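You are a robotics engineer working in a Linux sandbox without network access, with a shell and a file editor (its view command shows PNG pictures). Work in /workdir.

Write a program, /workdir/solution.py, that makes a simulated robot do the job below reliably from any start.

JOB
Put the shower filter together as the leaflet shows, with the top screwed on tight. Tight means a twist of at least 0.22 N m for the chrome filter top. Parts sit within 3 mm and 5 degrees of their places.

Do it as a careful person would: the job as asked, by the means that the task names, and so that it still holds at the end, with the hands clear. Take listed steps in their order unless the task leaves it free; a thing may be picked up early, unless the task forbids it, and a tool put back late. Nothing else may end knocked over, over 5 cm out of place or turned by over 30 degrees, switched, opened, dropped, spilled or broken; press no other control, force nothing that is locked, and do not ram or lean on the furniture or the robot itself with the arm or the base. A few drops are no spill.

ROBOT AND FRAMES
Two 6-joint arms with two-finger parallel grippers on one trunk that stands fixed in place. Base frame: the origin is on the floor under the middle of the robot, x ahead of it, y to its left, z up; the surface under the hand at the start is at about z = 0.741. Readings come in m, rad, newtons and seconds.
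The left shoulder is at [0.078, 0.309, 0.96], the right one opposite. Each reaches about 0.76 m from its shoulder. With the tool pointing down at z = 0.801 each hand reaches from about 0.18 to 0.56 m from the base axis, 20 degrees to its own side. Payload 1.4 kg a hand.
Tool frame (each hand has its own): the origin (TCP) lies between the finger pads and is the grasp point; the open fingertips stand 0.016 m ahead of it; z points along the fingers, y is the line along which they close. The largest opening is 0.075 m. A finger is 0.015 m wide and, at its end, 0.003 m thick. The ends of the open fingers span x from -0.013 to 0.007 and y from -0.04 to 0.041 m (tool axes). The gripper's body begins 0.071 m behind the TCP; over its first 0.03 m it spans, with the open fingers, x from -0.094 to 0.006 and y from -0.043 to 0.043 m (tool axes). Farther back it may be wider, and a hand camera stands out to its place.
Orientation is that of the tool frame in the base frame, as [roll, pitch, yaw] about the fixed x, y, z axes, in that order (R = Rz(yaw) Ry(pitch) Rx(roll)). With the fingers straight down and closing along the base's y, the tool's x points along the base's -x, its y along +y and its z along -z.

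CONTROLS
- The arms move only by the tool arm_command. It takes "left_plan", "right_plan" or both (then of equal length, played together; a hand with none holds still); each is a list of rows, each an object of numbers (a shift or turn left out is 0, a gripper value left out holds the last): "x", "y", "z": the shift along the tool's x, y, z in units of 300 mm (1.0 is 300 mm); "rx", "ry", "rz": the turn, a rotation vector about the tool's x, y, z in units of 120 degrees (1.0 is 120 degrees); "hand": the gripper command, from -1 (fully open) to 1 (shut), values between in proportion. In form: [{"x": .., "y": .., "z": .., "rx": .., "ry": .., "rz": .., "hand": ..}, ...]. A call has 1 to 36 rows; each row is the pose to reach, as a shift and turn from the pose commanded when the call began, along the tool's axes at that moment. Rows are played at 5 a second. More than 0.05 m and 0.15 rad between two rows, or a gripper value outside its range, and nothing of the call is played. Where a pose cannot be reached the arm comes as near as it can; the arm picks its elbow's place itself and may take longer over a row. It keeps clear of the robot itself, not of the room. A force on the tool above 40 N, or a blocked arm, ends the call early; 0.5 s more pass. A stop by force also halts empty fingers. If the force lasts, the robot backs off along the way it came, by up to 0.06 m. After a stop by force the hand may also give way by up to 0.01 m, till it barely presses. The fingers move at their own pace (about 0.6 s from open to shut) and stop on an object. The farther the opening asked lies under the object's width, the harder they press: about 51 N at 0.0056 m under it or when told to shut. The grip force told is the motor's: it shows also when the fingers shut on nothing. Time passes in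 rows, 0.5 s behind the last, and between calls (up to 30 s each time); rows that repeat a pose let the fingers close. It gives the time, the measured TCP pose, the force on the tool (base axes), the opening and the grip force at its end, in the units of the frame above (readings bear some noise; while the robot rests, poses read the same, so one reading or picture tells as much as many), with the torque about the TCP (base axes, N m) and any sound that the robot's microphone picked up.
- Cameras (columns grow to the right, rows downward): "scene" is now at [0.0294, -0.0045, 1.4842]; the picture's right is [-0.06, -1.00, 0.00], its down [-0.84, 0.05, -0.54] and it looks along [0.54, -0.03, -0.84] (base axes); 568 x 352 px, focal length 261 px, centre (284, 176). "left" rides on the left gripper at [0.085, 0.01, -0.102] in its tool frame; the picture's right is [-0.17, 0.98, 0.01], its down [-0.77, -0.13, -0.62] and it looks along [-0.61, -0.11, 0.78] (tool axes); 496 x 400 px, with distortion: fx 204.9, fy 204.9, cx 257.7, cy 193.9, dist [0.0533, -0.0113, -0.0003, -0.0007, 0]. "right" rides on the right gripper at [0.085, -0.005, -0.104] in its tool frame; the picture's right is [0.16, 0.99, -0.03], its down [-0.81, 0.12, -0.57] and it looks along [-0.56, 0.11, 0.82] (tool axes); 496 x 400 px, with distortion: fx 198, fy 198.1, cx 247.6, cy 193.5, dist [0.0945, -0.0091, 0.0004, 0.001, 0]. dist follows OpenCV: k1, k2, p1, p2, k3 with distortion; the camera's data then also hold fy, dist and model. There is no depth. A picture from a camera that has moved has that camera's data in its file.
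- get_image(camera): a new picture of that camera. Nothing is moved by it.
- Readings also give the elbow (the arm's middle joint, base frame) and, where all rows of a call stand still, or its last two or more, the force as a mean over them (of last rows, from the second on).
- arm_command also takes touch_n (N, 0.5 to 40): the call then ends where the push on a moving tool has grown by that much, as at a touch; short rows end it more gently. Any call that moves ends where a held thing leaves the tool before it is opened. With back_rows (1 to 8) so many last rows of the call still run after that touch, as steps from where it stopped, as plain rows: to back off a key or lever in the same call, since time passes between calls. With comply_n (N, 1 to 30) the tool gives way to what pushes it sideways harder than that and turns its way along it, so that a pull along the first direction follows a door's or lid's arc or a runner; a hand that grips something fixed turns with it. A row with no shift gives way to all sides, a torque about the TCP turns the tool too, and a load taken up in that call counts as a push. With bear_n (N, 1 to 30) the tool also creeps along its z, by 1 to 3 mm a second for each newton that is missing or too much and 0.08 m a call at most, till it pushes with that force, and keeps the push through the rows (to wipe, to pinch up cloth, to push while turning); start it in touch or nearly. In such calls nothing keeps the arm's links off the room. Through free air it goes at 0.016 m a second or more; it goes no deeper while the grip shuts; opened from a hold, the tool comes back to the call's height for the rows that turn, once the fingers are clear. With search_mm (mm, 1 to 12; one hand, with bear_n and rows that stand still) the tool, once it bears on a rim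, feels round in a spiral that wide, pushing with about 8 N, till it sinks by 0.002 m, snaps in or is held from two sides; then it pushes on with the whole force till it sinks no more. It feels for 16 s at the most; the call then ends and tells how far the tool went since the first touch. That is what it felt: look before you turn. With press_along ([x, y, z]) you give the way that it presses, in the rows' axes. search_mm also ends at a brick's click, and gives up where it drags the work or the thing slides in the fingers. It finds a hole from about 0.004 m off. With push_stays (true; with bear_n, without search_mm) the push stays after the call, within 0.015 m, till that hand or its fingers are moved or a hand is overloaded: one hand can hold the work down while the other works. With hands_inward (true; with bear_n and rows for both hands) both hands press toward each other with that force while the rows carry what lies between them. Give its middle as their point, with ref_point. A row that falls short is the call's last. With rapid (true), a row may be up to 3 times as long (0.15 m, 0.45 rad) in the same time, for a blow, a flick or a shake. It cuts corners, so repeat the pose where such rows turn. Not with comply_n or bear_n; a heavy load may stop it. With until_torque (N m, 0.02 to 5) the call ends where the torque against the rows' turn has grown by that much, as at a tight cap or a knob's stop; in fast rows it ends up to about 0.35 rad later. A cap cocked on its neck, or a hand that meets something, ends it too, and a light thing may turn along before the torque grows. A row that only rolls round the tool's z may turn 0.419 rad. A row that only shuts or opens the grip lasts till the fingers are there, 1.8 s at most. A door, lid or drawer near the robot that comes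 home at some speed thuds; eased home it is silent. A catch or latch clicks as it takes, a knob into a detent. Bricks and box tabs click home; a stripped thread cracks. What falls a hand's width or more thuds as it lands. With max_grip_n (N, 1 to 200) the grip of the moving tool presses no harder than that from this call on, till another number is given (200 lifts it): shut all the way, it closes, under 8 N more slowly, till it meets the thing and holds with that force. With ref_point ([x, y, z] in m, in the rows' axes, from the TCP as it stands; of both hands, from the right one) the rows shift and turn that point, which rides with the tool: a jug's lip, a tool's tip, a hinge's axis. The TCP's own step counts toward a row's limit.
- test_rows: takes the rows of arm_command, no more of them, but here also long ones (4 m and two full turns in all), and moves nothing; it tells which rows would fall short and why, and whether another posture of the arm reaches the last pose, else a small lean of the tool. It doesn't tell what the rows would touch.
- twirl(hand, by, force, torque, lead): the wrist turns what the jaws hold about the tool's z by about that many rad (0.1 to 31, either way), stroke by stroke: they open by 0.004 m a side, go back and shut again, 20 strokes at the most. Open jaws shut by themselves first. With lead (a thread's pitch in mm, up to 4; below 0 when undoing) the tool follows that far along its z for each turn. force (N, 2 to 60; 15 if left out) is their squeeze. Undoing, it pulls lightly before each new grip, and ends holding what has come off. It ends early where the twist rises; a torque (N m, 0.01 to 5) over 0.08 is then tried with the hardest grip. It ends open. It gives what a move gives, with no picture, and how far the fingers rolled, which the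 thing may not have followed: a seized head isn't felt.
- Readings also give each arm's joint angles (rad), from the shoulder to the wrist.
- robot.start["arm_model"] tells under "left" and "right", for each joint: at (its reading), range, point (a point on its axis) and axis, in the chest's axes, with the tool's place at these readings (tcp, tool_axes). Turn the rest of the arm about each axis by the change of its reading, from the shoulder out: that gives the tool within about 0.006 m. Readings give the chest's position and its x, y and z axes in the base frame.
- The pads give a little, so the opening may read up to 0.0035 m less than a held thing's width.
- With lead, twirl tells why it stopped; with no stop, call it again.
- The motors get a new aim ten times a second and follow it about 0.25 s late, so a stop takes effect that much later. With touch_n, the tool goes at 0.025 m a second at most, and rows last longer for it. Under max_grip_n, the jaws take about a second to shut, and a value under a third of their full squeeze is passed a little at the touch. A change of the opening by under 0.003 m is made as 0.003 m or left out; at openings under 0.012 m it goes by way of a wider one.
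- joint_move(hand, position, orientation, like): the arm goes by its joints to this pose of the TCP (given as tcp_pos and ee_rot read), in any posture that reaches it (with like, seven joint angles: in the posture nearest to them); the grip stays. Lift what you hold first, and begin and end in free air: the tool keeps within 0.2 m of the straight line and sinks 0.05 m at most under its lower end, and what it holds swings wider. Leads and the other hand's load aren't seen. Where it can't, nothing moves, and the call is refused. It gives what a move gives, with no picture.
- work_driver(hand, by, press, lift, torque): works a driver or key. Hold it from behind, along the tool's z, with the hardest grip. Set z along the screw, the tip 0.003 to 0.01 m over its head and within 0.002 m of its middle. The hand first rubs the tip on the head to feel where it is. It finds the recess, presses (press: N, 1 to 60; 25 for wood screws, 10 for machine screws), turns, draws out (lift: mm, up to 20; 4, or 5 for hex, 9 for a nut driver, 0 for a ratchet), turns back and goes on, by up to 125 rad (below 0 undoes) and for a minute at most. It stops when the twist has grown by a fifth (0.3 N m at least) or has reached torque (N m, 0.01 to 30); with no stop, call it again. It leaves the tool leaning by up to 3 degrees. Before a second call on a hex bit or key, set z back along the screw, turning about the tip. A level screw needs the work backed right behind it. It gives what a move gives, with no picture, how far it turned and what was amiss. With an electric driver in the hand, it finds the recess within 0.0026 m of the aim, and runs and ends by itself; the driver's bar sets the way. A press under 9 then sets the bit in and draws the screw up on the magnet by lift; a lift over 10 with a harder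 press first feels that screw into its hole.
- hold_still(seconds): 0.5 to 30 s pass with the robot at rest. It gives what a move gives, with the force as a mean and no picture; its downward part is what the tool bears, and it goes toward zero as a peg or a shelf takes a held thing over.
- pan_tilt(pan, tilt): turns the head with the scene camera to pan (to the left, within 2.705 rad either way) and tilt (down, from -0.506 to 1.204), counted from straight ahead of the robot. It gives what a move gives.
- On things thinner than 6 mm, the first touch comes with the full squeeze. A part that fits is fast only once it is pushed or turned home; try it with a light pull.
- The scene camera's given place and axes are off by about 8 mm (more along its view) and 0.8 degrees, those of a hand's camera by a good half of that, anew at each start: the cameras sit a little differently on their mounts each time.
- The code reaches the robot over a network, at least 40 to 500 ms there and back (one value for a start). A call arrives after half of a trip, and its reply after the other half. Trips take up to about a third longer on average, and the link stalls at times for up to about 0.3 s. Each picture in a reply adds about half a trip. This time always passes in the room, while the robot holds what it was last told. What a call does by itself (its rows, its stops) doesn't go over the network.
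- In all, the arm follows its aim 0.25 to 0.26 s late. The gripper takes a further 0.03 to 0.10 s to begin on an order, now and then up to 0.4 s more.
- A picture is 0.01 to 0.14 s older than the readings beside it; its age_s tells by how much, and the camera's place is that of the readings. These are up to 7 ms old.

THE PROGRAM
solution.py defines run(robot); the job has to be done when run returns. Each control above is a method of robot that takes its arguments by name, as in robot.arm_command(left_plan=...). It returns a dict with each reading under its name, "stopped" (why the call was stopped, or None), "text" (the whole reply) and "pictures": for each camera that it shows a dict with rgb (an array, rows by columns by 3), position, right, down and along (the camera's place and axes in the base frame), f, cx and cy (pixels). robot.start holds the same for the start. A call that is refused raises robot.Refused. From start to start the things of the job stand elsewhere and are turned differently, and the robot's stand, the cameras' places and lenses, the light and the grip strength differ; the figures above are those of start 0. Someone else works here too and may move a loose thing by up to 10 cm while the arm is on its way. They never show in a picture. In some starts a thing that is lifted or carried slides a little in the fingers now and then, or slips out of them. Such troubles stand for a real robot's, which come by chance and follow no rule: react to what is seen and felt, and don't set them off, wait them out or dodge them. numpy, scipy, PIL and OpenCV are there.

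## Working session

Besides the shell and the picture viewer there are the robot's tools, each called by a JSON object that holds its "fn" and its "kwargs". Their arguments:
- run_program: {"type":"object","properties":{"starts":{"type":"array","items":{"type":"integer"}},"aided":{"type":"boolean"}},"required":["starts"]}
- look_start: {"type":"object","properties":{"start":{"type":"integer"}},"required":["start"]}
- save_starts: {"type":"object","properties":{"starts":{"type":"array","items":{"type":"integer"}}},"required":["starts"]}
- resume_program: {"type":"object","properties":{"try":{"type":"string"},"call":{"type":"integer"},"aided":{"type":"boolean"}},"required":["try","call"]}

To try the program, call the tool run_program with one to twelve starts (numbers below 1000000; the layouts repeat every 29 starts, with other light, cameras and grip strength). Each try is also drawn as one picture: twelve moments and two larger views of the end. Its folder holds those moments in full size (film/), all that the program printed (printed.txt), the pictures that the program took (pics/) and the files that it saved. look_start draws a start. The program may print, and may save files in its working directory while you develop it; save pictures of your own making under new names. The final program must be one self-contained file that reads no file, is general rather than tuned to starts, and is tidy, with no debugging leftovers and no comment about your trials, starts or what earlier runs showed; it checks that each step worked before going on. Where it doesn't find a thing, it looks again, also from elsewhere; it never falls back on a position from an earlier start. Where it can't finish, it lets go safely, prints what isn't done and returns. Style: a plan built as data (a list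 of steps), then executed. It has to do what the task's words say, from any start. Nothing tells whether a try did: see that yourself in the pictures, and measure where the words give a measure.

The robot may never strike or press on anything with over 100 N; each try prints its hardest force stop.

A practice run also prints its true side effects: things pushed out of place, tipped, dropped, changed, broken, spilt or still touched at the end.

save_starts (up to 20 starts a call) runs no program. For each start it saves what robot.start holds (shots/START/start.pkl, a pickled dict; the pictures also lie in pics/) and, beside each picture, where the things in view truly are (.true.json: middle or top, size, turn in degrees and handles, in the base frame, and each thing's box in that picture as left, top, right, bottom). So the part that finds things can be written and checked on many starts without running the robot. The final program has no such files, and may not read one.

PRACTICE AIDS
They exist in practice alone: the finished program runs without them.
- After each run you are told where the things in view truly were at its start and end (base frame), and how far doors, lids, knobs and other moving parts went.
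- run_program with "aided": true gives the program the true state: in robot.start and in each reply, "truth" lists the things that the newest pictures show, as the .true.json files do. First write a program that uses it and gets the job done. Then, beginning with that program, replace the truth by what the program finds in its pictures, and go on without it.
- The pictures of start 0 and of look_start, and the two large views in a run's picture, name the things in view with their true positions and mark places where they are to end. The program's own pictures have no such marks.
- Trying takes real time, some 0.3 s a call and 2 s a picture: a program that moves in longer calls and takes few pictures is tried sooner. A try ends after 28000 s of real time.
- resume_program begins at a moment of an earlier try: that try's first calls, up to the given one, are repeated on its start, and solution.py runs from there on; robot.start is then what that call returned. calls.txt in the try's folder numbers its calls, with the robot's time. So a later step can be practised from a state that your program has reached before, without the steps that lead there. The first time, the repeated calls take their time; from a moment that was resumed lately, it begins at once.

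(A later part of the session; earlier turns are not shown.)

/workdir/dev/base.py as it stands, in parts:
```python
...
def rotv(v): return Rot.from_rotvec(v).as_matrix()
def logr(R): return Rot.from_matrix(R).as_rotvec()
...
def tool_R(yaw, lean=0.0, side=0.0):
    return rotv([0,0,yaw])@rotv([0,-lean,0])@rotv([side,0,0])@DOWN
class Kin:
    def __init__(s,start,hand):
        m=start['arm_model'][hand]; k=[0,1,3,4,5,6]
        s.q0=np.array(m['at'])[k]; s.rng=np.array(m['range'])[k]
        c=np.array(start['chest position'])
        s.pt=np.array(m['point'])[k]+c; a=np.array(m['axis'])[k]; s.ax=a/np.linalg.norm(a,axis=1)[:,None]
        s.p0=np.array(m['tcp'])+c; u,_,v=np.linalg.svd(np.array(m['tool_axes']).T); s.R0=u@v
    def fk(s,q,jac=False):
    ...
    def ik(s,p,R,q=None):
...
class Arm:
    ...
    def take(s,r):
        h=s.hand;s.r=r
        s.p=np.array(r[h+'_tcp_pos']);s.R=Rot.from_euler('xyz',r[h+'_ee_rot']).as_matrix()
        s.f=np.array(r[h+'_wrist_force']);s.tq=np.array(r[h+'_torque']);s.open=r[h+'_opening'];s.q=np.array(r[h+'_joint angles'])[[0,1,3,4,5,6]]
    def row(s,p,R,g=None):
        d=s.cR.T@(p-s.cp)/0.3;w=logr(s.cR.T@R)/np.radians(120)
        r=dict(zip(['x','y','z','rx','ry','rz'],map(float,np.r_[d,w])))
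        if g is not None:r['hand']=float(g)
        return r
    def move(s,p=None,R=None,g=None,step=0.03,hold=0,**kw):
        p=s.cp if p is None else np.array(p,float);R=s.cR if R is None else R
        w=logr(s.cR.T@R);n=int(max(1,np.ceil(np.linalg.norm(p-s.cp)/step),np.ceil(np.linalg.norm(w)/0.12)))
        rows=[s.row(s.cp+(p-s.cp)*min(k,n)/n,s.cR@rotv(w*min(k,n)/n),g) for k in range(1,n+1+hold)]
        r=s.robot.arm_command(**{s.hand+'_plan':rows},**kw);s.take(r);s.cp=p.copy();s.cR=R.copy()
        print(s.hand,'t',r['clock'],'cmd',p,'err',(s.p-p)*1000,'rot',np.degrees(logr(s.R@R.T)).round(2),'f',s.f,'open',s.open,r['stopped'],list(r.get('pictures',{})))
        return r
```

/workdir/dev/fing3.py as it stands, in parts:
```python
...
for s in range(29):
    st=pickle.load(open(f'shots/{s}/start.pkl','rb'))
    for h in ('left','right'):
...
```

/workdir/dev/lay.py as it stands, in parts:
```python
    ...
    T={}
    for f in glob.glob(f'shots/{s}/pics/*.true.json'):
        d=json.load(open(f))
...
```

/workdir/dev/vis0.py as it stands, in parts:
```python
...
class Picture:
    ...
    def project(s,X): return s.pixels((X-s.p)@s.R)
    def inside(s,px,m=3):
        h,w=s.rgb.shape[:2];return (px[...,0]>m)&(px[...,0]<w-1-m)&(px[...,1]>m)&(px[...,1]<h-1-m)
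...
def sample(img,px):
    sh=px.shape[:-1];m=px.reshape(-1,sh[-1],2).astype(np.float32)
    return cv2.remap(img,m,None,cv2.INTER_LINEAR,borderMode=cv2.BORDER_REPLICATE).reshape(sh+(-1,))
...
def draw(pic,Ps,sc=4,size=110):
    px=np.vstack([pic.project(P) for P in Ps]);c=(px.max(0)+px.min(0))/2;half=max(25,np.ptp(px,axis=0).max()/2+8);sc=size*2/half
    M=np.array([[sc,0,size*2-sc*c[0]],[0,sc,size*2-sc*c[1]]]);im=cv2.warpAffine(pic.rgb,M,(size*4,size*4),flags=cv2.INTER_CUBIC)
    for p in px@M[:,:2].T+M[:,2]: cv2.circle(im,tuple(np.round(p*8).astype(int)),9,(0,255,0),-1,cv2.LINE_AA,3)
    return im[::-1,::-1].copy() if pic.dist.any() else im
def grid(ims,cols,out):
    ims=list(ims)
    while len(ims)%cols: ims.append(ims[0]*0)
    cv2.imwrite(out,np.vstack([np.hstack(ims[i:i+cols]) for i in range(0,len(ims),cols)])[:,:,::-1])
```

```bash
cd /workdir && export OMP_NUM_THREADS=1 OPENBLAS_NUM_THREADS=1 && cat > dev/look.py <<'E'
import sys; sys.path.insert(0,'dev')
from vis0 import *
ims=[]
for f in ('006_start6','006_start1'):
    P,T,s=pickle.load(open(f'dev/free_{f}.pkl','rb'))
    # slim copy
    for p in P:
        if hasattr(p['pic'],'E'): del p['pic'].E
    n=sys.argv[1];t=T[n];c=np.array(t['centre'])
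    L=[]
    for p in P:
        pic=p['pic'];box=c+np.array([[i,j,k] for i in(-1,1) for j in(-1,1) for k in (-1,1)])*np.array(t['size'])/2*[.8,.8,1]
        px=pic.project(box)
        if pic.inside(px).all() and not p['mask'][px[:,1].astype(int),px[:,0].astype(int)].any(): L.append((np.linalg.norm(pic.p-c),pic,box))
    L.sort(key=lambda l:l[0])
    ims+=[draw(l[1],[l[2]]) for l in L[:6]]
grid(ims,4,'view/a.png')
E
python3 dev/look.py 'chrome filter foot'
```

```text
(no output)
```

View /workdir/view/a.png

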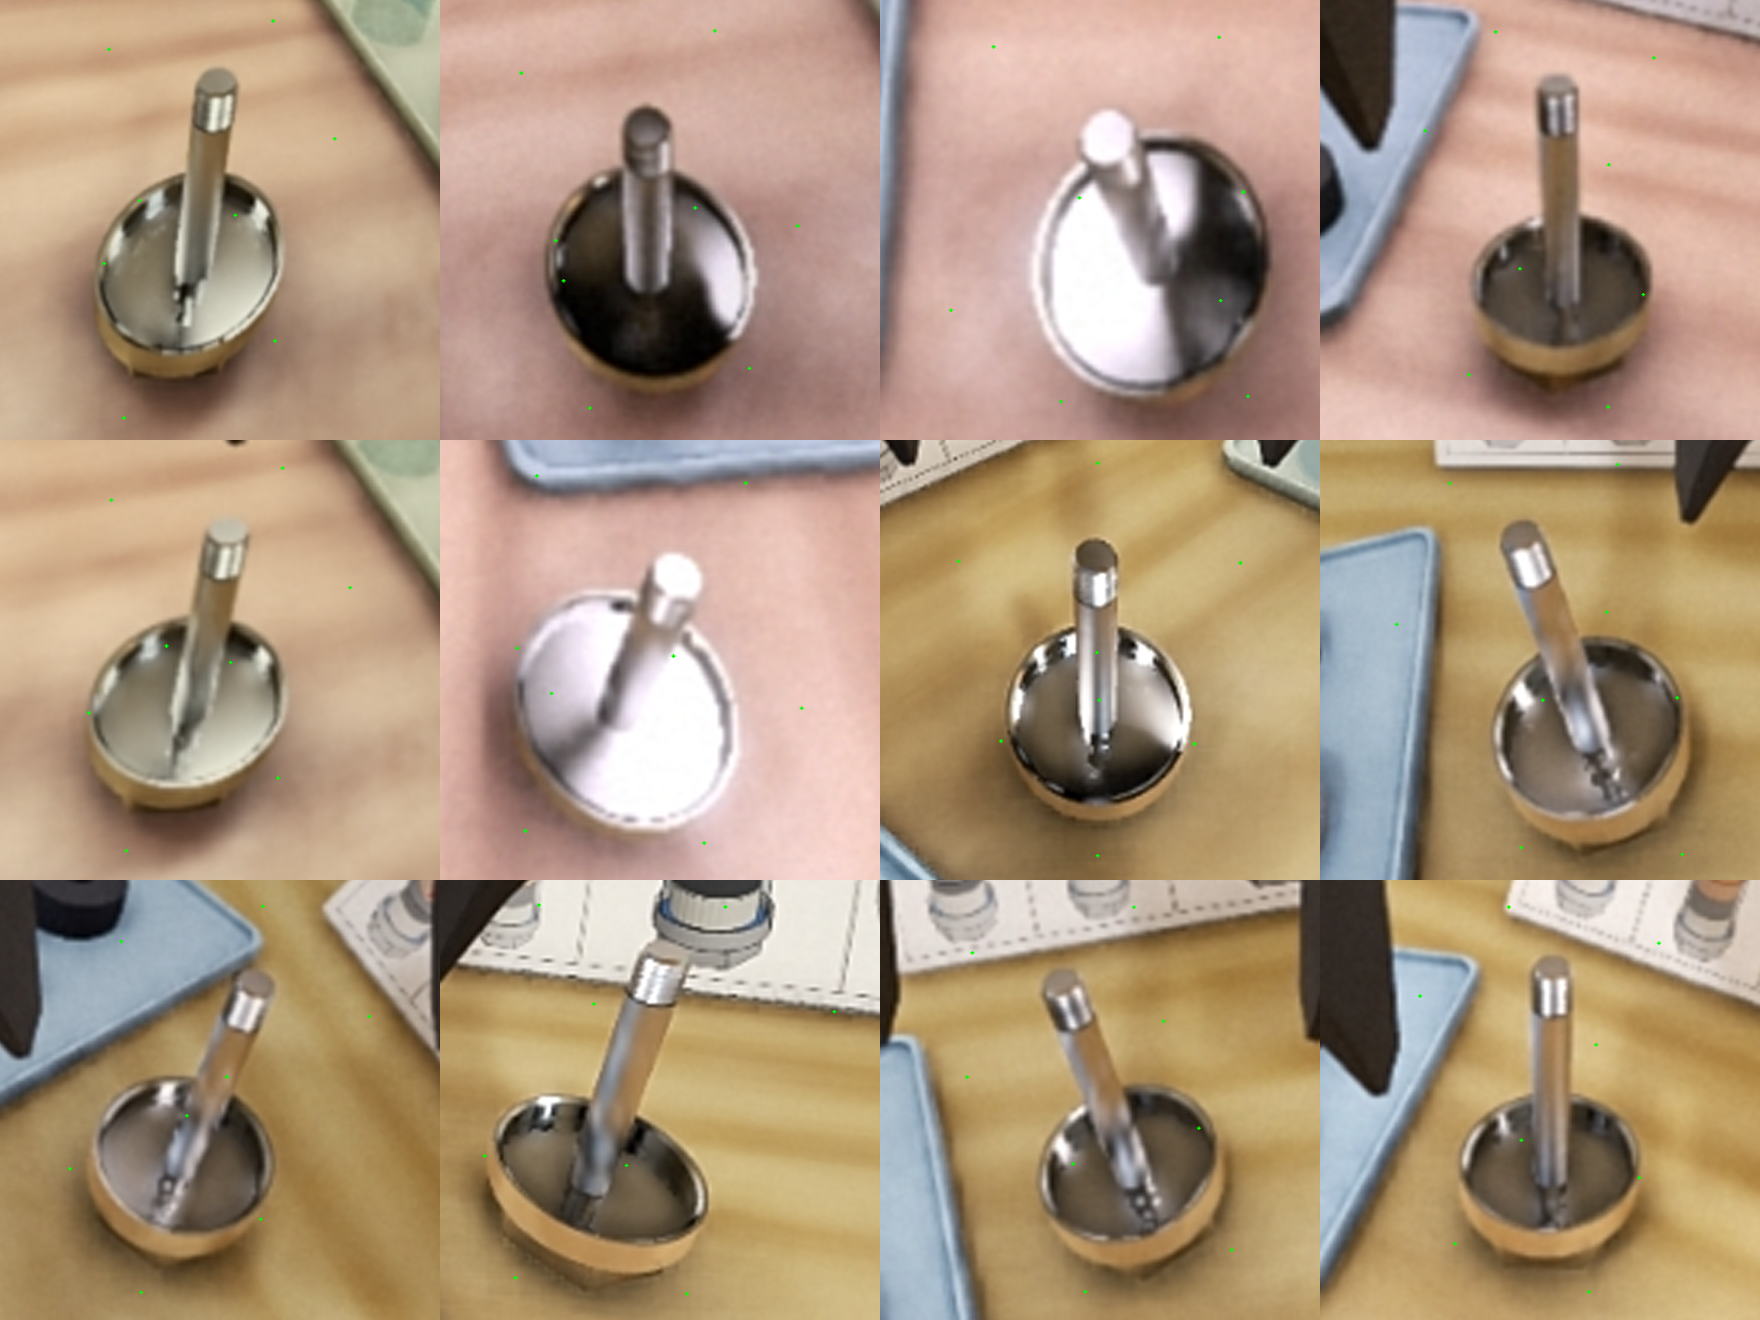

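```bash
cd /workdir && export OMP_NUM_THREADS=1 OPENBLAS_NUM_THREADS=1 && sed -i 's/L\[:6\]/L[:4]/; s/draw(l\[1\],\[l\[2\]\])/draw(l[1],[l[2]],size=80)/' dev/look.py && python3 dev/look.py 'chrome filter top' && cp view/a.png view/b.png && python3 dev/look.py 'clear filter shell' && python3 -c "
import cv2,numpy as np
cv2.imwrite('view/a.png',np.vstack([cv2.imread('view/b.png'),cv2.imread('view/a.png')]))"
```

```text
(no output)
```

View /workdir/view/a.png

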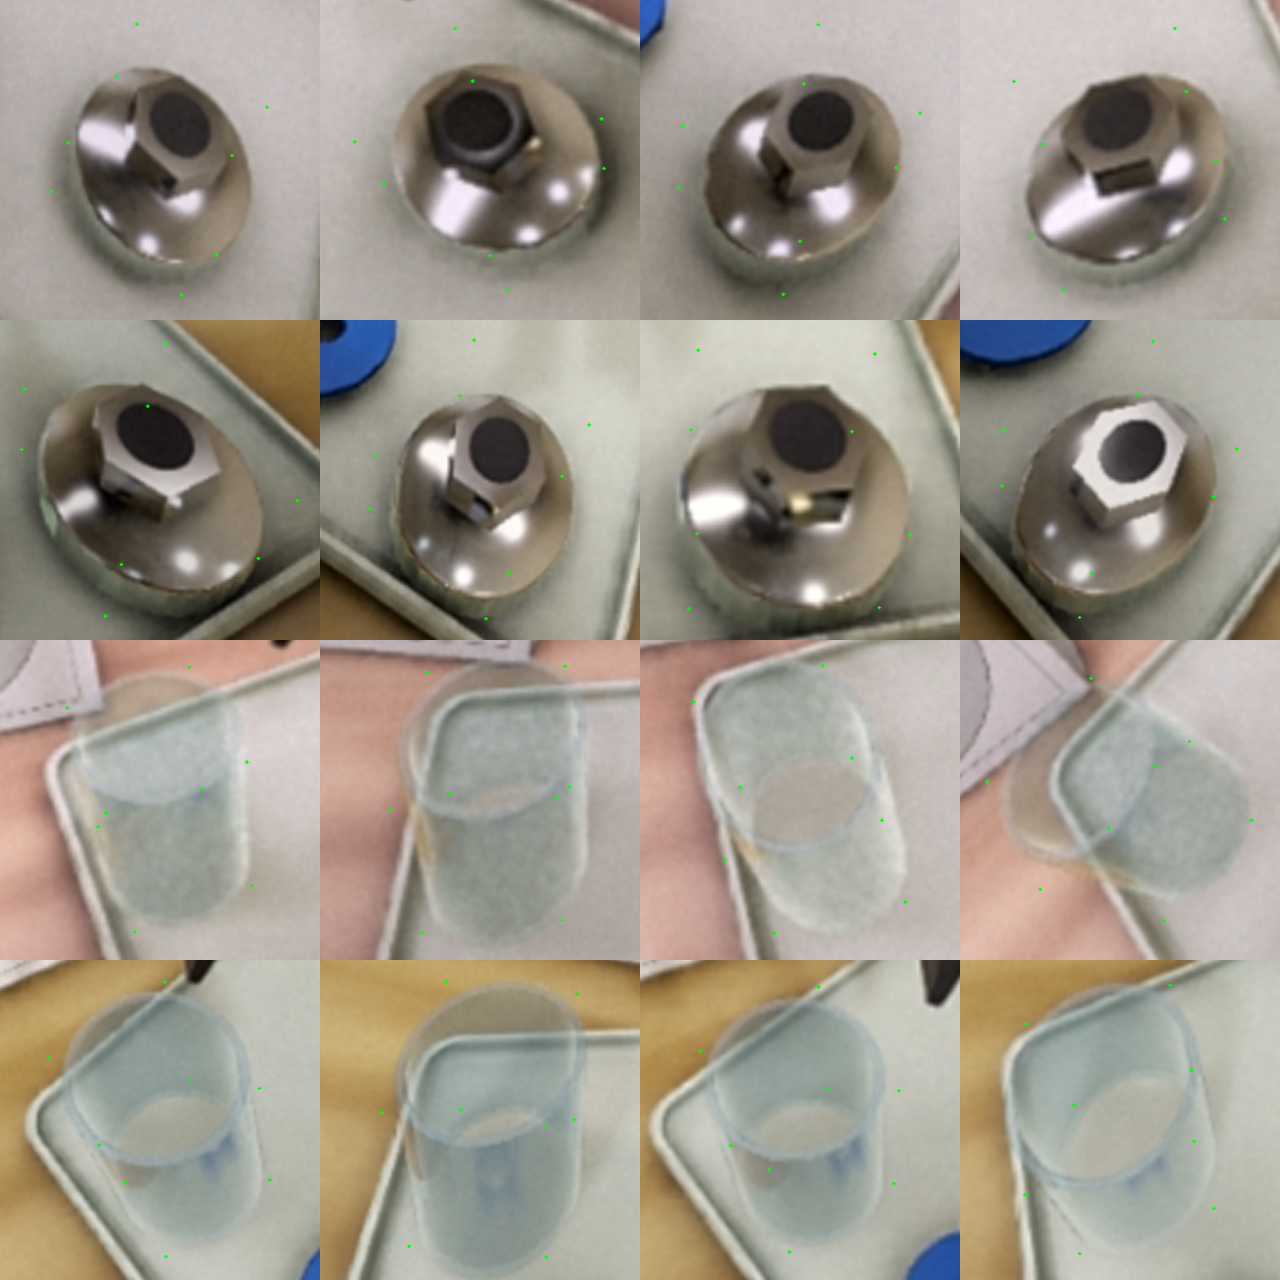

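```bash
cd /workdir && export OMP_NUM_THREADS=1 OPENBLAS_NUM_THREADS=1 && cat >> dev/ba3.py <<'E'
print({h:[round(float(v),5) for v in np.r_[y[:6],y[12:15],y[18:22]]] for h,y in zip(('right','left'),x.reshape(2,24))})
E
(time python3 dev/ba3.py 006_start6 | tail -4) & (python3 dev/ba3.py 006_start1 | tail -4 > /tmp/o1); wait; cat /tmp/o1
```

```text
+sag [0.5381 1.7922]
   dq [-0.99  0.36  1.67 -1.94 -1.26  4.06] mount [-0.5 -0.6  0.1 -1.4  0.5  6.5] base [ 2.7 -1.4 11.4 -0.  -0.  -0. ] sag [-0.039  0.085 -0.093 -0.141] [-0.5692  0.4518]
   dq [-0.68  1.52 -0.81 -2.69 -0.99 -1.37] mount [ 2.  -0.2 -1.3 -6.   1.4  3. ] base [-10.3  -2.3   8.4   0.    0.    0. ] sag [-0.031  0.077 -0.097 -0.09 ] [ 0.4399 -0.0379]
{'right': [-0.01721, 0.0063, 0.02918, -0.03391, -0.02193, 0.07078, 0.00268, -0.00144, 0.01139, -0.03927, 0.08482, -0.09256, -0.14081], 'left': [-0.01194, 0.02656, -0.01407, -0.04702, -0.01722, -0.02393, -0.01032, -0.00234, 0.00841, -0.03084, 0.07716, -0.09749, -0.09013]}
+sag [0.5395 1.9541]
   dq [ 1.14 -0.19  2.6  -0.56  3.71 -3.67] mount [ 0.3  0.1  0.3  6.4 -2.1 -1.7] base [10.8  4.   7.5 -0.  -0.   0. ] sag [-0.04   0.065 -0.08  -0.006] [ 0.3466 -0.4638]
   dq [ 0.34  0.32  0.65  2.22  1.2  -0.55] mount [ 0.9  0.2 -0.4 -1.5  6.1 -1.1] base [14.8 -3.6  4.1 -0.   0.  -0. ] sag [-0.033 -0.013  0.    -0.042] [ 0.4739 -0.6942]
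{'right': [0.01986, -0.00336, 0.04531, -0.00983, 0.06473, -0.06399, 0.0108, 0.00397, 0.00749, -0.03958, 0.06492, -0.07962, -0.00643], 'left': [0.00599, 0.00557, 0.01131, 0.03868, 0.02093, -0.0096, 0.01483, -0.00356, 0.00406, -0.03313, -0.01331, 0.00026, -0.04211]}
real	0m26.988s
user	0m25.897s
sys	0m0.648s
```

```bash
cd /workdir && cat > dev/t.py <<'E'
CAL={'right': [-0.01721, 0.0063, 0.02918, -0.03391, -0.02193, 0.07078, 0.00268, -0.00144, 0.01139, -0.03927, 0.08482, -0.09256, -0.14081], 'left': [-0.01194, 0.02656, -0.01407, -0.04702, -0.01722, -0.02393, -0.01032, -0.00234, 0.00841, -0.03084, 0.07716, -0.09749, -0.09013]}
class TArm(Arm):
    def __init__(s,robot,hand):
        Arm.__init__(s,robot,hand);s.kin=Kin(MODEL,hand);s.x=np.array(CAL[hand]);s.bias=np.zeros(3)
    def dq(s,q):
        d=s.x[:6].copy();d[1:5]+=s.x[9:13]*(s.kin.fk(q,True)[2][2,1:5]-[-.42,-.22,0,0]);return d
    def true(s):
        p,R=s.kin.fk(s.q+s.dq(s.q));return p+s.x[6:9],R
    def toread(s,p,R):
        q,e=s.kin.ik(np.array(p)-s.x[6:9],R,s.q)
        if e>1e-3: print('UNREACH',e)
        return s.kin.fk(q-s.dq(q-s.dq(q)))
    def yaw(s,p): return np.arctan2(p[1]-s.kin.pt[0][1],p[0]-s.kin.pt[0][0])
    def go(s,p=None,R=None,g=None,fine=0,step=0.03,hold=1,**kw):
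        if p is None: cp,cR=s.cp,s.cR
        else:
            s.tp=np.array(p);s.tR=s.tR if R is None else R;cp,cR=s.toread(p,s.tR)
        s.mv(cp,cR,g,step,hold,**kw)
        for k in range(fine):
            e=s.tp-s.true()[0]
            if np.linalg.norm(e)<0.0007: break
            s.mv(s.cp+e*0.8,s.cR,None,step,1)
        s.say()
    def rel(s,d,w=(0,0,0),g=None,step=0.01,hold=1,**kw):
        s.mv(s.cp+d,rotv(w)@s.cR,g,step,hold,**kw);s.say()
    def say(s):
        p,R=s.true();print(s.hand[0],'t%.0f'%s.r['clock'],'true',(p*1000).round(1),'tilt',np.degrees(R[:2,2]).round(1),'lag',((s.p-s.cp)*1000).round(1),'f',s.f,'tq',s.tq,'op',s.open,s.r[s.hand+'_finger_force'],s.r['stopped'] or '')
        for l in s.r['text'].split('\n'):
            if 'sound' in l or 'heard' in l: print('   ',l)
    def mv(s,p,R,g,step,hold,**kw):
        w=logr(s.cR.T@R);n=int(max(1,np.ceil(np.linalg.norm(p-s.cp)/step),np.ceil(np.linalg.norm(w)/0.12)))
        rows=[s.row(s.cp+(p-s.cp)*min(k,n)/n,s.cR@rotv(w*min(k,n)/n),g) for k in range(1,n+1+hold)]
        s.take(s.robot.arm_command(**{s.hand+'_plan':rows},**kw));s.cp=p.copy();s.cR=R.copy()
def truth(robot,cam,*names):
    T={t['name']:t for t in robot.get_image(camera=cam)['truth']};out={}
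    for k in ('foot','washer','mineral','cotton','carbon','shell','top'):
        for n,t in T.items():
            if k in n:
                out[k]=t;t['c']=np.array(t['centre'])
                if k in names: print('   T',k,t['centre'],'yaw',t['yaw'],'tilt',t['tilt'],t['foot_top_z'])
    return out
Z=np.array([0,0,1.])
E
python3 - <<'E'
import pickle,numpy as np
st=pickle.load(open('shots/6/start.pkl','rb'))
import json
def c(v):
    if isinstance(v,dict): return {k:c(x) for k,x in v.items()}
    return np.array(v).tolist()
open('dev/model6.py','w').write('MODEL='+repr({'arm_model':c(st['arm_model']),'chest position':c(st['chest position'])})+'\n')
E
cat > dev/p1.py <<'E'
def run(robot):
    R=TArm(robot,'right');L=TArm(robot,'left')
    f=np.array([0.43,-0.014,0.837])
    L.go([0.42,0.10,0.86],tool_R(-1.0,0.3))
    R.go(f+0.04*Z,tool_R(R.yaw(f),0.15),g=0,fine=1)
    R.go(f-0.03*Z,fine=3,step=0.015)
    truth(robot,'left','foot')
    R.go(g=1,hold=5,max_grip_n=20)
    truth(robot,'left','foot')
    print(robot.hold_still(seconds=1)['text'])
    for k in range(3):
        R.rel(0.01*Z);truth(robot,'left','foot')
    truth(robot,'right')
    R.rel([-0.09,0,0.0]);truth(robot,'left','foot')
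    for k in range(3):
        R.rel(-0.012*Z);truth(robot,'left','foot')
    R.go(g=0,hold=4);truth(robot,'left','foot')
    R.rel(0.08*Z,step=0.02);truth(robot,'left','foot')
E
cat dev/base.py dev/model6.py dev/t.py dev/p1.py > solution.py
```

```text
(no output)
```

{"fn": "run_program", "kwargs": {"starts": [6], "aided": true}}

```text
start 6: the program ran to its end; ended at 32 s after 30 calls; force stops 0; side effects: filter foot is still touched; picture: runs/007_start6/film.png
truly, at the start (base frame, m): chrome filter foot middle [0.43, -0.014, 0.786], turned -143.0 degrees; blue sealing washer middle [0.453, -0.177, 0.751], turned -64.0 degrees; mineral cartridge middle [0.459, 0.173, 0.751], turned -120.0 degrees; cotton cartridge middle [0.544, 0.156, 0.751], turned -134.0 degrees; carbon cartridge middle [0.452, 0.103, 0.751], turned 24.0 degrees; clear filter shell middle [0.539, -0.159, 0.773], turned -168.0 degrees; chrome filter top middle [0.466, -0.271, 0.759], turned 52.0 degrees; green filter tray middle [0.5, -0.229, 0.741], turned -89.0 degrees; blue cartridge tray middle [0.493, 0.171, 0.741], turned -82.0 degrees
truly, at the end (base frame, m): chrome filter foot middle [0.426, -0.004, 0.789], turned -143.0 degrees; blue sealing washer middle [0.453, -0.177, 0.751], turned -64.0 degrees; mineral cartridge middle [0.459, 0.173, 0.751], turned -120.0 degrees; cotton cartridge middle [0.544, 0.156, 0.751], turned -134.0 degrees; carbon cartridge middle [0.452, 0.103, 0.751], turned 24.0 degrees; clear filter shell middle [0.539, -0.159, 0.773], turned -168.0 degrees; blue cartridge tray middle [0.493, 0.171, 0.741], turned -82.0 degrees; green filter tray middle [0.5, -0.229, 0.741], turned -89.0 degrees; filter leaflet middle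 [0.742, 0.024, 0.86], turned -99.0 degrees
105, 0.8586]
left_ee_rot: [-3.127, 0.25, 2.173]
left_wrist_force: [-2.2, 0.8, 0.3]
left_mean force: [-2.03, 1.36, -0.14]
left_torque: [0.03, -0.01, 0.01]
left_opening: 0.075
left_finger_force: 0.1
left_joint angles: [0.49, 0.513, 0.0, 1.649, 0.763, 1.445, -0.464]
left_elbow: [0.1921, 0.229, 1.19]
right_tcp_pos: [0.42, -0.0438, 0.8183]
right_ee_rot: [-3.115, 0.137, -2.459]
right_wrist_force: [-2.0, -0.7, 0.2]
right_mean force: [-0.56, -0.58, 0.16]
right_torque: [0.02, 0.01, 0.03]
right_opening: 0.0
right_finger_force: 35.6
right_joint angles: [0.632, 0.817, 0.0, 1.311, 0.876, 1.59, -0.051]
right_elbow: [0.2309, -0.1752, 1.141]
chest position: [-0.0001, -0.0, 0.96]
chest axes: [[1.0, 0.0, 0.0], [0.0, 1.0, 0.0], [0.0, 0.0, 1.0]]
head pan, tilt: [-0.159, 0.969]
r t20 true [421.5 -47.3 819.9] tilt [6.3 4.7] lag [ -50.3 -144.9   43.5] f [-0.2  0.2 -0.4] tq [0.01 0.01 0.  ] op 0.0 35.7 
   T foot [0.432, -0.013, 0.786] yaw -143.0 tilt 0 [0.734, 0.837]
r t21 true [421.5 -47.3 819.9] tilt [6.3 4.7] lag [ -50.3 -144.9   33.4] f [-0.8 -0.9  0.2] tq [0.03 0.02 0.03] op 0.0 34.8 
   T foot [0.432, -0.013, 0.786] yaw -143.0 tilt 0 [0.734, 0.837]
r t22 true [421.5 -47.3 819.9] tilt [6.3 4.7] lag [ -50.3 -144.9   23.4] f [-0.1 -0.8  0.1] tq [0.   0.01 0.01] op 0.0 35.5 
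   T foot [0.432, -0.013, 0.786] yaw -143.0 tilt 0 [0.734, 0.837]
r t24 true [421.5 -47.3 819.9] tilt [6.3 4.7] lag [  39.7 -144.9   23.4] f [-0.7  0.  -0.2] tq [-0.01  0.01 -0.02] op 0.0 35.5 
   T foot [0.432, -0.013, 0.786] yaw -143.0 tilt 0 [0.734, 0.837]
r t25 true [424.5 -44.1 814.2] tilt [7.1 5.2] lag [  43.1 -142.4   30. ] f [0.1 0.1 1.9] tq [-0.04  0.04  0.04] op 0.0 35.7 
   T foot [0.432, -0.013, 0.786] yaw -143.0 tilt 0 [0.734, 0.837]
r t27 true [424.1 -44.8 802.4] tilt [7.1 5.1] lag [  42.8 -142.5   29.6] f [ 1.7 -0.6  1.2] tq [ 0.01  0.04 -0.01] op 0.0 35.3 
   T foot [0.432, -0.012, 0.786] yaw -143.0 tilt 0 [0.734, 0.837]
r t28 true [423.5 -45.4 789.7] tilt [7. 5.] lag [  43.1 -142.8   29.2] f [1.  0.9 0.6] tq [-0.05  0.06  0.  ] op 0.0 35.4 
   T foot [0.432, -0.012, 0.786] yaw -143.0 tilt 0 [0.734, 0.837]
r t30 true [423.8 -45.6 789.4] tilt [7.1 4.9] lag [  43.  -143.3   28.3] f [ 0.6 -0.2  0.8] tq [0.03 0.08 0.01] op 0.0381 0.0 
   T foot [0.425, -0.002, 0.789] yaw -143.0 tilt 13 [0.733, 0.846]
r t32 true [417.  -50.4 807.6] tilt [5.4 3.7] lag [  35.8 -148.6  -33.3] f [ 1.2  0.1 -0.6] tq [ 0.04 -0.02  0.02] op 0.0381 0.0 
   T foot [0.426, -0.004, 0.789] yaw -143.0 tilt 11 [0.733, 0.845]
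```

```bash
cd /workdir && head -20 runs/007_start6/printed.txt; cut -c1-400 runs/007_start6/calls.txt | head -20
```

```text
l t4 true [415.9 104.1 862.7] tilt [  8.9 -13.8] lag [-4.   4.   2.2] f [-2.1  1.1  0.2] tq [0.05 0.06 0.05] op 0.075 0.0 
r t8 true [413.9 -55.3 889.8] tilt [6.5 5.2] lag [-28.3 -74.2  23. ] f [-2.5 -2.2 -0.8] tq [0.01 0.02 0.01] op 0.0381 0.0 
r t14 true [420.  -48.3 823.1] tilt [6.1 5. ] lag [ -51.4 -146.5   56.2] f [-3.9 -2.4  0.6] tq [ 0.04 -0.01  0.05] op 0.0381 0.1 
   T foot [0.432, -0.012, 0.787] yaw -143.0 tilt 3 [0.734, 0.84]
r t17 true [421.  -46.6 819.9] tilt [6.3 4.7] lag [ -50.3 -144.9   53.4] f [-1.2 -0.1  0.2] tq [0.   0.01 0.01] op 0.0 35.5 
   T foot [0.432, -0.013, 0.786] yaw -143.0 tilt 0 [0.734, 0.837]
clock: 19.0
left_tcp_pos: [0.4122, 0.1105, 0.8586]
left_ee_rot: [-3.127, 0.25, 2.173]
left_wrist_force: [-2.2, 0.8, 0.3]
left_mean force: [-2.03, 1.36, -0.14]
left_torque: [0.03, -0.01, 0.01]
left_opening: 0.075
left_finger_force: 0.1
left_joint angles: [0.49, 0.513, 0.0, 1.649, 0.763, 1.445, -0.464]
left_elbow: [0.1921, 0.229, 1.19]
right_tcp_pos: [0.42, -0.0438, 0.8183]
right_ee_rot: [-3.115, 0.137, -2.459]
right_wrist_force: [-2.0, -0.7, 0.2]
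right_mean force: [-0.56, -0.58, 0.16]
1 3.6 s arm_command
2 7.5 s arm_command
3 8.4 s arm_command
4 10.3 s arm_command
5 11.7 s arm_command
6 12.6 s arm_command
7 13.5 s arm_command
8 13.7 s get_image
9 17.1 s arm_command
10 17.2 s get_image
11 19.0 s hold_still
12 19.9 s arm_command
13 20.1 s get_image
14 21.0 s arm_command
15 21.2 s get_image
16 22.2 s arm_command
17 22.3 s get_image
18 22.6 s get_image
19 23.6 s arm_command
20 23.7 s get_image
```

View /workdir/runs/007_start6/film.png

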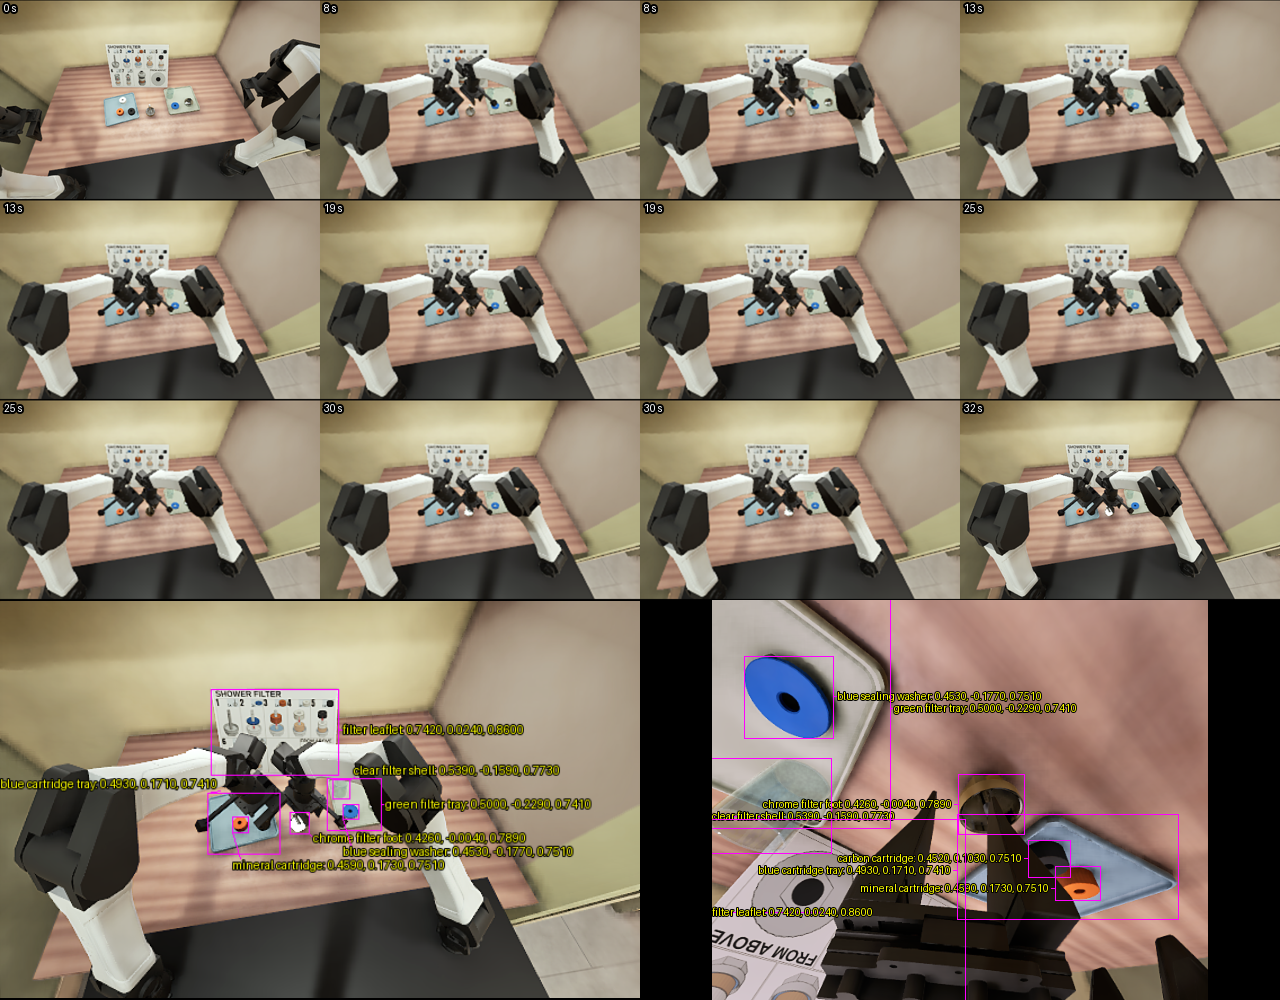

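```bash
cd /workdir && python3 - <<'E'
s=open('dev/t.py').read()
s=s.replace("""            if 'sound' in l or 'heard' in l: print('   ',l)""","""            if not l.startswith(('left_','right_','clock','chest','head')): print('   >',l)""")
open('dev/t.py','w').write(s)
E
cat > dev/p1.py <<'E'
def run(robot):
    R=TArm(robot,'right');L=TArm(robot,'left')
    f=np.array([0.43,-0.014,0.837])
    R.go(f+0.04*Z,tool_R(R.yaw(f),0.1),g=0,fine=1)
    R.go(f-0.03*Z,fine=3,step=0.015)
    truth(robot,'right','foot')
    R.go(g=1,hold=5,max_grip_n=200)
    truth(robot,'right','foot')
    for k in range(2):
        R.rel(0.012*Z);truth(robot,'right','foot')
    f=np.array([0.35,-0.03,0.837])
    R.go(f-0.01*Z,tool_R(R.yaw(f),0.1),step=0.015);truth(robot,'right','foot')
    for k in range(3):
        R.rel(-0.012*Z);truth(robot,'right','foot')
    R.go(g=0,hold=4);T=truth(robot,'right','foot')
    f[:2]=T['foot']['c'][:2]
    R.go(f-0.04*Z,tool_R(R.yaw(f)),fine=3)
    R.go(g=1,hold=5);truth(robot,'right','foot')
    for n in (5,15,28):
        for sg in (1,-1):
            r=robot.arm_command(right_plan=[{}]*6+[{'rz':sg*0.05*k/2.094} for k in range(1,13)],bear_n=n);R.take(r);R.say();truth(robot,'right','foot')
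    R.take(robot.arm_command(right_plan=[{'z':-0.03},{'z':-0.06,'hand':0}]+[{'z':-0.06}]*3));R.say()
    R.take(robot.arm_command(right_plan=[{'z':-0.1*k} for k in range(1,5)]));R.say()
E
cat dev/base.py dev/model6.py dev/t.py dev/p1.py > solution.py
```

```text
(no output)
```

{"fn": "run_program", "kwargs": {"starts": [6], "aided": true}}

```text
start 6: the program ran to its end; ended at 60 s after 41 calls; force stops 1, the hardest at 70 N; side effects: none; picture: runs/008_start6/film.png
truly, at the start (base frame, m): chrome filter foot middle [0.43, -0.014, 0.786], turned -143.0 degrees; blue sealing washer middle [0.453, -0.177, 0.751], turned -64.0 degrees; mineral cartridge middle [0.459, 0.173, 0.751], turned -120.0 degrees; cotton cartridge middle [0.544, 0.156, 0.751], turned -134.0 degrees; carbon cartridge middle [0.452, 0.103, 0.751], turned 24.0 degrees; clear filter shell middle [0.539, -0.159, 0.773], turned -168.0 degrees; chrome filter top middle [0.466, -0.271, 0.759], turned 52.0 degrees; green filter tray middle [0.5, -0.229, 0.741], turned -89.0 degrees; blue cartridge tray middle [0.493, 0.171, 0.741], turned -82.0 degrees
truly, at the end (base frame, m): chrome filter foot middle [0.345, -0.023, 0.786], turned -130.0 degrees; blue sealing washer middle [0.453, -0.177, 0.751], turned -64.0 degrees; mineral cartridge middle [0.459, 0.173, 0.751], turned -120.0 degrees; cotton cartridge middle [0.544, 0.156, 0.751], turned -134.0 degrees; carbon cartridge middle [0.452, 0.103, 0.751], turned 24.0 degrees; clear filter shell middle [0.539, -0.159, 0.773], turned -168.0 degrees; chrome filter top middle [0.466, -0.271, 0.759], turned 52.0 degrees; blue cartridge tray middle [0.493, 0.171, 0.741], turned -82.0 degrees; green filter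 tray middle [0.5, -0.229, 0.741], turned -89.0 degrees; filter leaflet middle [0.742, 0.024, 0.86], turned -99.0 degrees
ht joints allow a turn about the tool's z of: [2.094, -1.92]
   T foot [0.349, -0.027, 0.786] yaw -138.0 tilt 1 [0.734, 0.838]
r t34 true [347.6 -22.8 796.9] tilt [-0.7  0.3] lag [-4.3  2.9  0.9] f [0.8 2.4 8.4] tq [-0.05 -0.08  0.1 ] op 0.0108 50.6 
   > right joints allow a turn about the tool's z of: [1.571, -2.618]
   T foot [0.344, -0.02, 0.786] yaw -169.0 tilt 0 [0.734, 0.837]
r t39 true [346.8 -26.7 796.2] tilt [-1.   0.8] lag [-3.4  0.6  1.1] f [-1.6 -0.4  8.7] tq [ 0.02  0.01 -0.08] op 0.0108 51.2 
   > right joints allow a turn about the tool's z of: [2.094, -1.92]
   T foot [0.344, -0.025, 0.786] yaw -139.0 tilt 0 [0.734, 0.837]
r t43 true [349.2 -24.2 794.4] tilt [-0.8  0.7] lag [-2.5  2.1 -1.2] f [ 1.  1. 17.] tq [-0.22  0.01  0.15] op 0.0108 51.5 
   > right joints allow a turn about the tool's z of: [1.571, -2.618]
   T foot [0.346, -0.021, 0.786] yaw -151.0 tilt 0 [0.734, 0.837]
r t48 true [347.3 -25.  793.8] tilt [-0.8  0.9] lag [-2.5  2.2 -1.5] f [-3.  -0.3 15.5] tq [-0.04  0.11 -0.21] op 0.0106 51.1 
   > right joints allow a turn about the tool's z of: [2.094, -1.92]
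   T foot [0.345, -0.023, 0.786] yaw -130.0 tilt 0 [0.734, 0.837]
r t52 true [348.2 -25.8 788.4] tilt [-1.8  0.3] lag [-3.2  0.8 -7. ] f [-0.5 -2.7 28.4] tq [-0.08 -0.04  0.05] op 0.0108 50.8 
   > right joints allow a turn about the tool's z of: [1.571, -2.618]
   T foot [0.345, -0.023, 0.786] yaw -130.0 tilt 0 [0.734, 0.837]
r t57 true [348.7 -23.4 784.5] tilt [-1.3  0.9] lag [ -1.8   3.5 -11.2] f [-0.8 -0.7 27.6] tq [-0.16  0.06 -0.2 ] op 0.0108 50.9 
   > right joints allow a turn about the tool's z of: [2.094, -1.92]
   T foot [0.345, -0.023, 0.786] yaw -130.0 tilt 0 [0.734, 0.837]
r t58 true [347.8 -24.6 776.7] tilt [-1.1  0.7] lag [ -1.4   2.6 -18. ] f [0.6 0.8 1.1] tq [-0.01  0.07 -0.06] op 0.0242 0.0 stopped in row 3 (right hand): the force on the tool passed its limit at 70 N (the readings are from after the stop); the commanded pose is now the measured one
   > right joints allow a turn about the tool's z of: [2.094, -2.094]
   > stops so far: 1, the hardest at 70 N
   > stopped in row 3 (right hand): the force on the tool passed its limit at 70 N (the readings are from after the stop); the commanded pose is now the measured one
r t60 true [352.4 -22.1 884.7] tilt [-1.2  0.5] lag [-0.5  2.3 89.7] f [-1.8 -2.2 -1.3] tq [ 0.02 -0.01  0.  ] op 0.0235 0.0 
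   > right joints allow a turn about the tool's z of: [2.094, -2.094]
   > stops so far: 1, the hardest at 70 N
```

```bash
cd /workdir && head -26 runs/008_start6/printed.txt
```

```text
r t5 true [430.6 -12.9 877.2] tilt [4.6 4. ] lag [-0.8  0.4  3.3] f [-2.7 -3.5 -1.5] tq [ 0.03 -0.01 -0.01] op 0.0381 0.1 
   > right joints allow a turn about the tool's z of: [2.094, -1.92]
r t10 true [429.6 -15.1 805.6] tilt [4.7 4. ] lag [-0.   1.9  6.3] f [0.2 1.  0. ] tq [-0.02  0.04 -0.07] op 0.0381 0.0 
   > right joints allow a turn about the tool's z of: [2.094, -1.92]
   T foot [0.43, -0.014, 0.786] yaw -143.0 tilt 0 [0.734, 0.837]
r t13 true [430.1 -14.7 805.3] tilt [4.9 3.9] lag [0.9 1.3 6. ] f [ 0.7  1.1 -0.4] tq [ 0.02  0.04 -0.05] op 0.0108 51.2 
   > right joints allow a turn about the tool's z of: [2.094, -1.92]
   T foot [0.429, -0.012, 0.786] yaw -143.0 tilt 1 [0.734, 0.838]
r t14 true [427.5 -18.  805.8] tilt [4.2 3.3] lag [-1.8 -0.9 -5.5] f [-1.3 -0.9 -1.5] tq [-0.01 -0.03  0.01] op 0.0108 50.9 
   > right joints allow a turn about the tool's z of: [2.094, -1.92]
   T foot [0.425, -0.014, 0.787] yaw -143.0 tilt 1 [0.734, 0.839]
r t16 true [425.2 -19.7 810.6] tilt [3.4 2.7] lag [ -4.4  -2.9 -12.2] f [-1.4 -1.2 -3.2] tq [ 0.01  0.01 -0.01] op 0.0108 51.3 
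   > right joints allow a turn about the tool's z of: [2.094, -1.92]
   T foot [0.423, -0.016, 0.791] yaw -143.0 tilt 2 [0.738, 0.844]
r t18 true [347.3 -33.5 816.3] tilt [2.7 2.7] lag [ -2.3  -2.9 -10.1] f [ 2.7  2.  -2.8] tq [-0.03  0.06 -0.06] op 0.0108 51.0 
   > right joints allow a turn about the tool's z of: [2.094, -2.094]
   T foot [0.346, -0.031, 0.796] yaw -138.0 tilt 3 [0.743, 0.849]
r t20 true [348.3 -31.5 811.6] tilt [3.5 3.4] lag [-1.2 -1.1 -3.5] f [ 0.4  1.4 -1.3] tq [-0.01  0.03 -0.01] op 0.0108 51.2 
   > right joints allow a turn about the tool's z of: [2.094, -2.094]
   T foot [0.348, -0.029, 0.791] yaw -138.0 tilt 2 [0.738, 0.844]
r t21 true [349.8 -31.1 806.9] tilt [4.  3.9] lag [ 0.3 -0.1  3.4] f [0.6 0.1 1.5] tq [0.08 0.05 0.01] op 0.0108 50.6 
   > right joints allow a turn about the tool's z of: [2.094, -2.094]
   T foot [0.35, -0.027, 0.786] yaw -138.0 tilt 1 [0.734, 0.839]
r t23 true [349.3 -30.5 806.1] tilt [4.  3.9] lag [ 0.1  0.1 14.9] f [ 1.1 -1.   7.9] tq [0.18 0.08 0.01] op 0.0108 50.8 
   > right joints allow a turn about the tool's z of: [2.094, -2.094]
   T foot [0.35, -0.027, 0.786] yaw -138.0 tilt 1 [0.734, 0.839]
```

```bash
cd /workdir && export OMP_NUM_THREADS=1 && python3 - <<'E'
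import sys;sys.path.insert(0,'dev')
from base import *;from model6 import *
K=Kin(MODEL,'right');print(K.rng)
f=np.array([.35,0,0]);u=f-K.pt[0];u[2]=0;u/=np.linalg.norm(u);yaw=np.arctan2(u[1],u[0])
for lean in (0.5,0.65,0.8,1.0):
  for d in (0.08,0.11,0.14):
    for z in (0.82,0.86):
        q,e=K.ik(f-u*d+[0,0,z],tool_R(yaw,lean));print(lean,d,z,q,round(e,4))
for lean in (0,.25,.5):
    for z in (.78,.86,.92):
        q,e=K.ik(f+[0,0,z],tool_R(yaw,lean));print(lean,z,q,round(e,4))
E
sed -i "s/'clock','chest','head'))/'clock','chest','head','left joints','right joints','stop'))/" dev/t.py
cat > dev/layplot.py <<'E'
import json,glob,numpy as np,cv2,pickle,sys
sys.path.insert(0,'dev')
from vis0 import *
ims=[]
for s in range(29):
    st=pickle.load(open(f'shots/{s}/start.pkl','rb'));pic=Picture(st['pictures']['scene'])
    T={t['name']:t for f in glob.glob(f'shots/{s}/pics/*.true.json') for t in json.load(open(f))['things']}
    z=T['chrome filter foot']['foot_top_z'][0]
    X,Y=np.meshgrid(np.arange(.72,.1,-.003),np.arange(.48,-.48,-.003),indexing='ij')
    im=sample(pic.rgb,pic.project(np.stack([X,Y,X*0+z],-1)))
    P=lambda x,y:(int((.48-y)/.003),int((.72-x)/.003))
    for sg in(1,-1):cv2.circle(im,P(.06,.3*sg),int(.44/.003),(255,0,0),1)
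    cv2.putText(im,str(s),(3,14),0,0.5,(0,0,255),2);ims.append(im)
grid(ims,5,'view/a.png')
E
python3 dev/layplot.py
```

```text
[[-2.5831  3.0194]
 [-1.5359  2.0595]
 [ 0.0349  3.0543]
 [-1.5359  1.5359]
 [ 0.0349  3.1067]
 [-2.0595  2.0595]]
0.5 0.08 0.82 [0.8022 0.1972 2.3371 0.1074 1.5709 0.0001] 0.0
0.5 0.08 0.86 [0.8022 0.0954 2.2609 0.2853 1.5709 0.0001] 0.0
0.5 0.11 0.82 [0.8022 0.0957 2.4593 0.0866 1.5709 0.0001] 0.0
0.5 0.11 0.86 [ 0.8022 -0.0157  2.3774  0.2799  1.5709  0.0001] 0.0
0.5 0.14 0.82 [ 0.8022 -0.0139  2.5753  0.0803  1.5709  0.0001] 0.0
0.5 0.14 0.86 [ 0.8022 -0.1352  2.4859  0.291   1.5709  0.0001] 0.0
0.65 0.08 0.82 [ 0.8022  0.1304  2.4973 -0.136   1.5709  0.0001] 0.0
0.65 0.08 0.86 [0.8022 0.0052 2.4235 0.063  1.5709 0.0001] 0.0
0.65 0.11 0.82 [ 0.8022  0.0251  2.6151 -0.1486  1.5709  0.0001] 0.0
0.65 0.11 0.86 [ 0.8022 -0.1132  2.5336  0.0712  1.5709  0.0001] 0.0
0.65 0.14 0.82 [ 0.8022 -0.093   2.727  -0.1423  1.5709  0.0001] 0.0
0.65 0.14 0.86 [ 0.8022 -0.2449  2.6357  0.1009  1.5709  0.0001] 0.0
0.8 0.08 0.82 [ 0.8022  0.102   2.6488 -0.4091  1.5709  0.0001] 0.0
0.8 0.08 0.86 [ 0.8022 -0.0586  2.5804 -0.1801  1.5709  0.0001] 0.0
0.8 0.11 0.82 [ 0.8022 -0.0047  2.7646 -0.4183  1.5709  0.0001] 0.0
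0.8 0.11 0.86 [ 0.8022 -0.1865  2.6869 -0.1587  1.5709  0.0001] 0.0
0.8 0.14 0.82 [ 0.8023 -0.1304  2.8752 -0.4032  1.5709  0.0001] 0.0
0.8 0.14 0.86 [ 0.8023 -0.3354  2.7847 -0.1077  1.5709  0.0001] 0.0
1.0 0.08 0.82 [ 0.8022  0.1661  2.828  -0.8525  1.5709  0.0001] 0.0
1.0 0.08 0.86 [ 0.8022 -0.0729  2.7766 -0.5621  1.5709  0.0001] 0.0
1.0 0.11 0.82 [ 0.8023  0.079   2.9457 -0.8831  1.5709  0.0001] 0.0
1.0 0.11 0.86 [ 0.8023 -0.2118  2.8832 -0.5298  1.5709  0.0001] 0.0
1.0 0.14 0.82 [ 0.8023 -0.0274  3.0543 -0.8912  1.5709  0.0001] 0.0031
1.0 0.14 0.86 [ 0.8023 -0.3904  2.9806 -0.4485  1.5709  0.0001] 0.0
0 0.78 [0.8022 0.9184 1.3004 0.9229 1.5708 0.0001] 0.0
0 0.86 [0.8022 0.8165 1.156  1.1692 1.5708 0.0001] 0.0
0 0.92 [0.8022 0.8014 0.9439 1.3964 1.5708 0.0001] 0.0
0.25 0.78 [0.8022 0.6984 1.694  0.4992 1.5708 0.0001] 0.0
0.25 0.86 [0.8022 0.5641 1.5673 0.7603 1.5708 0.0001] 0.0
0.25 0.92 [0.8022 0.5135 1.402  0.9762 1.5708 0.0001] 0.0
0.5 0.78 [0.8022 0.5482 2.0206 0.0728 1.5709 0.0001] 0.0
0.5 0.86 [0.8022 0.3714 1.9088 0.3614 1.5709 0.0001] 0.0
0.5 0.92 [0.8022 0.292  1.7627 0.5869 1.5709 0.0001] 0.0
```

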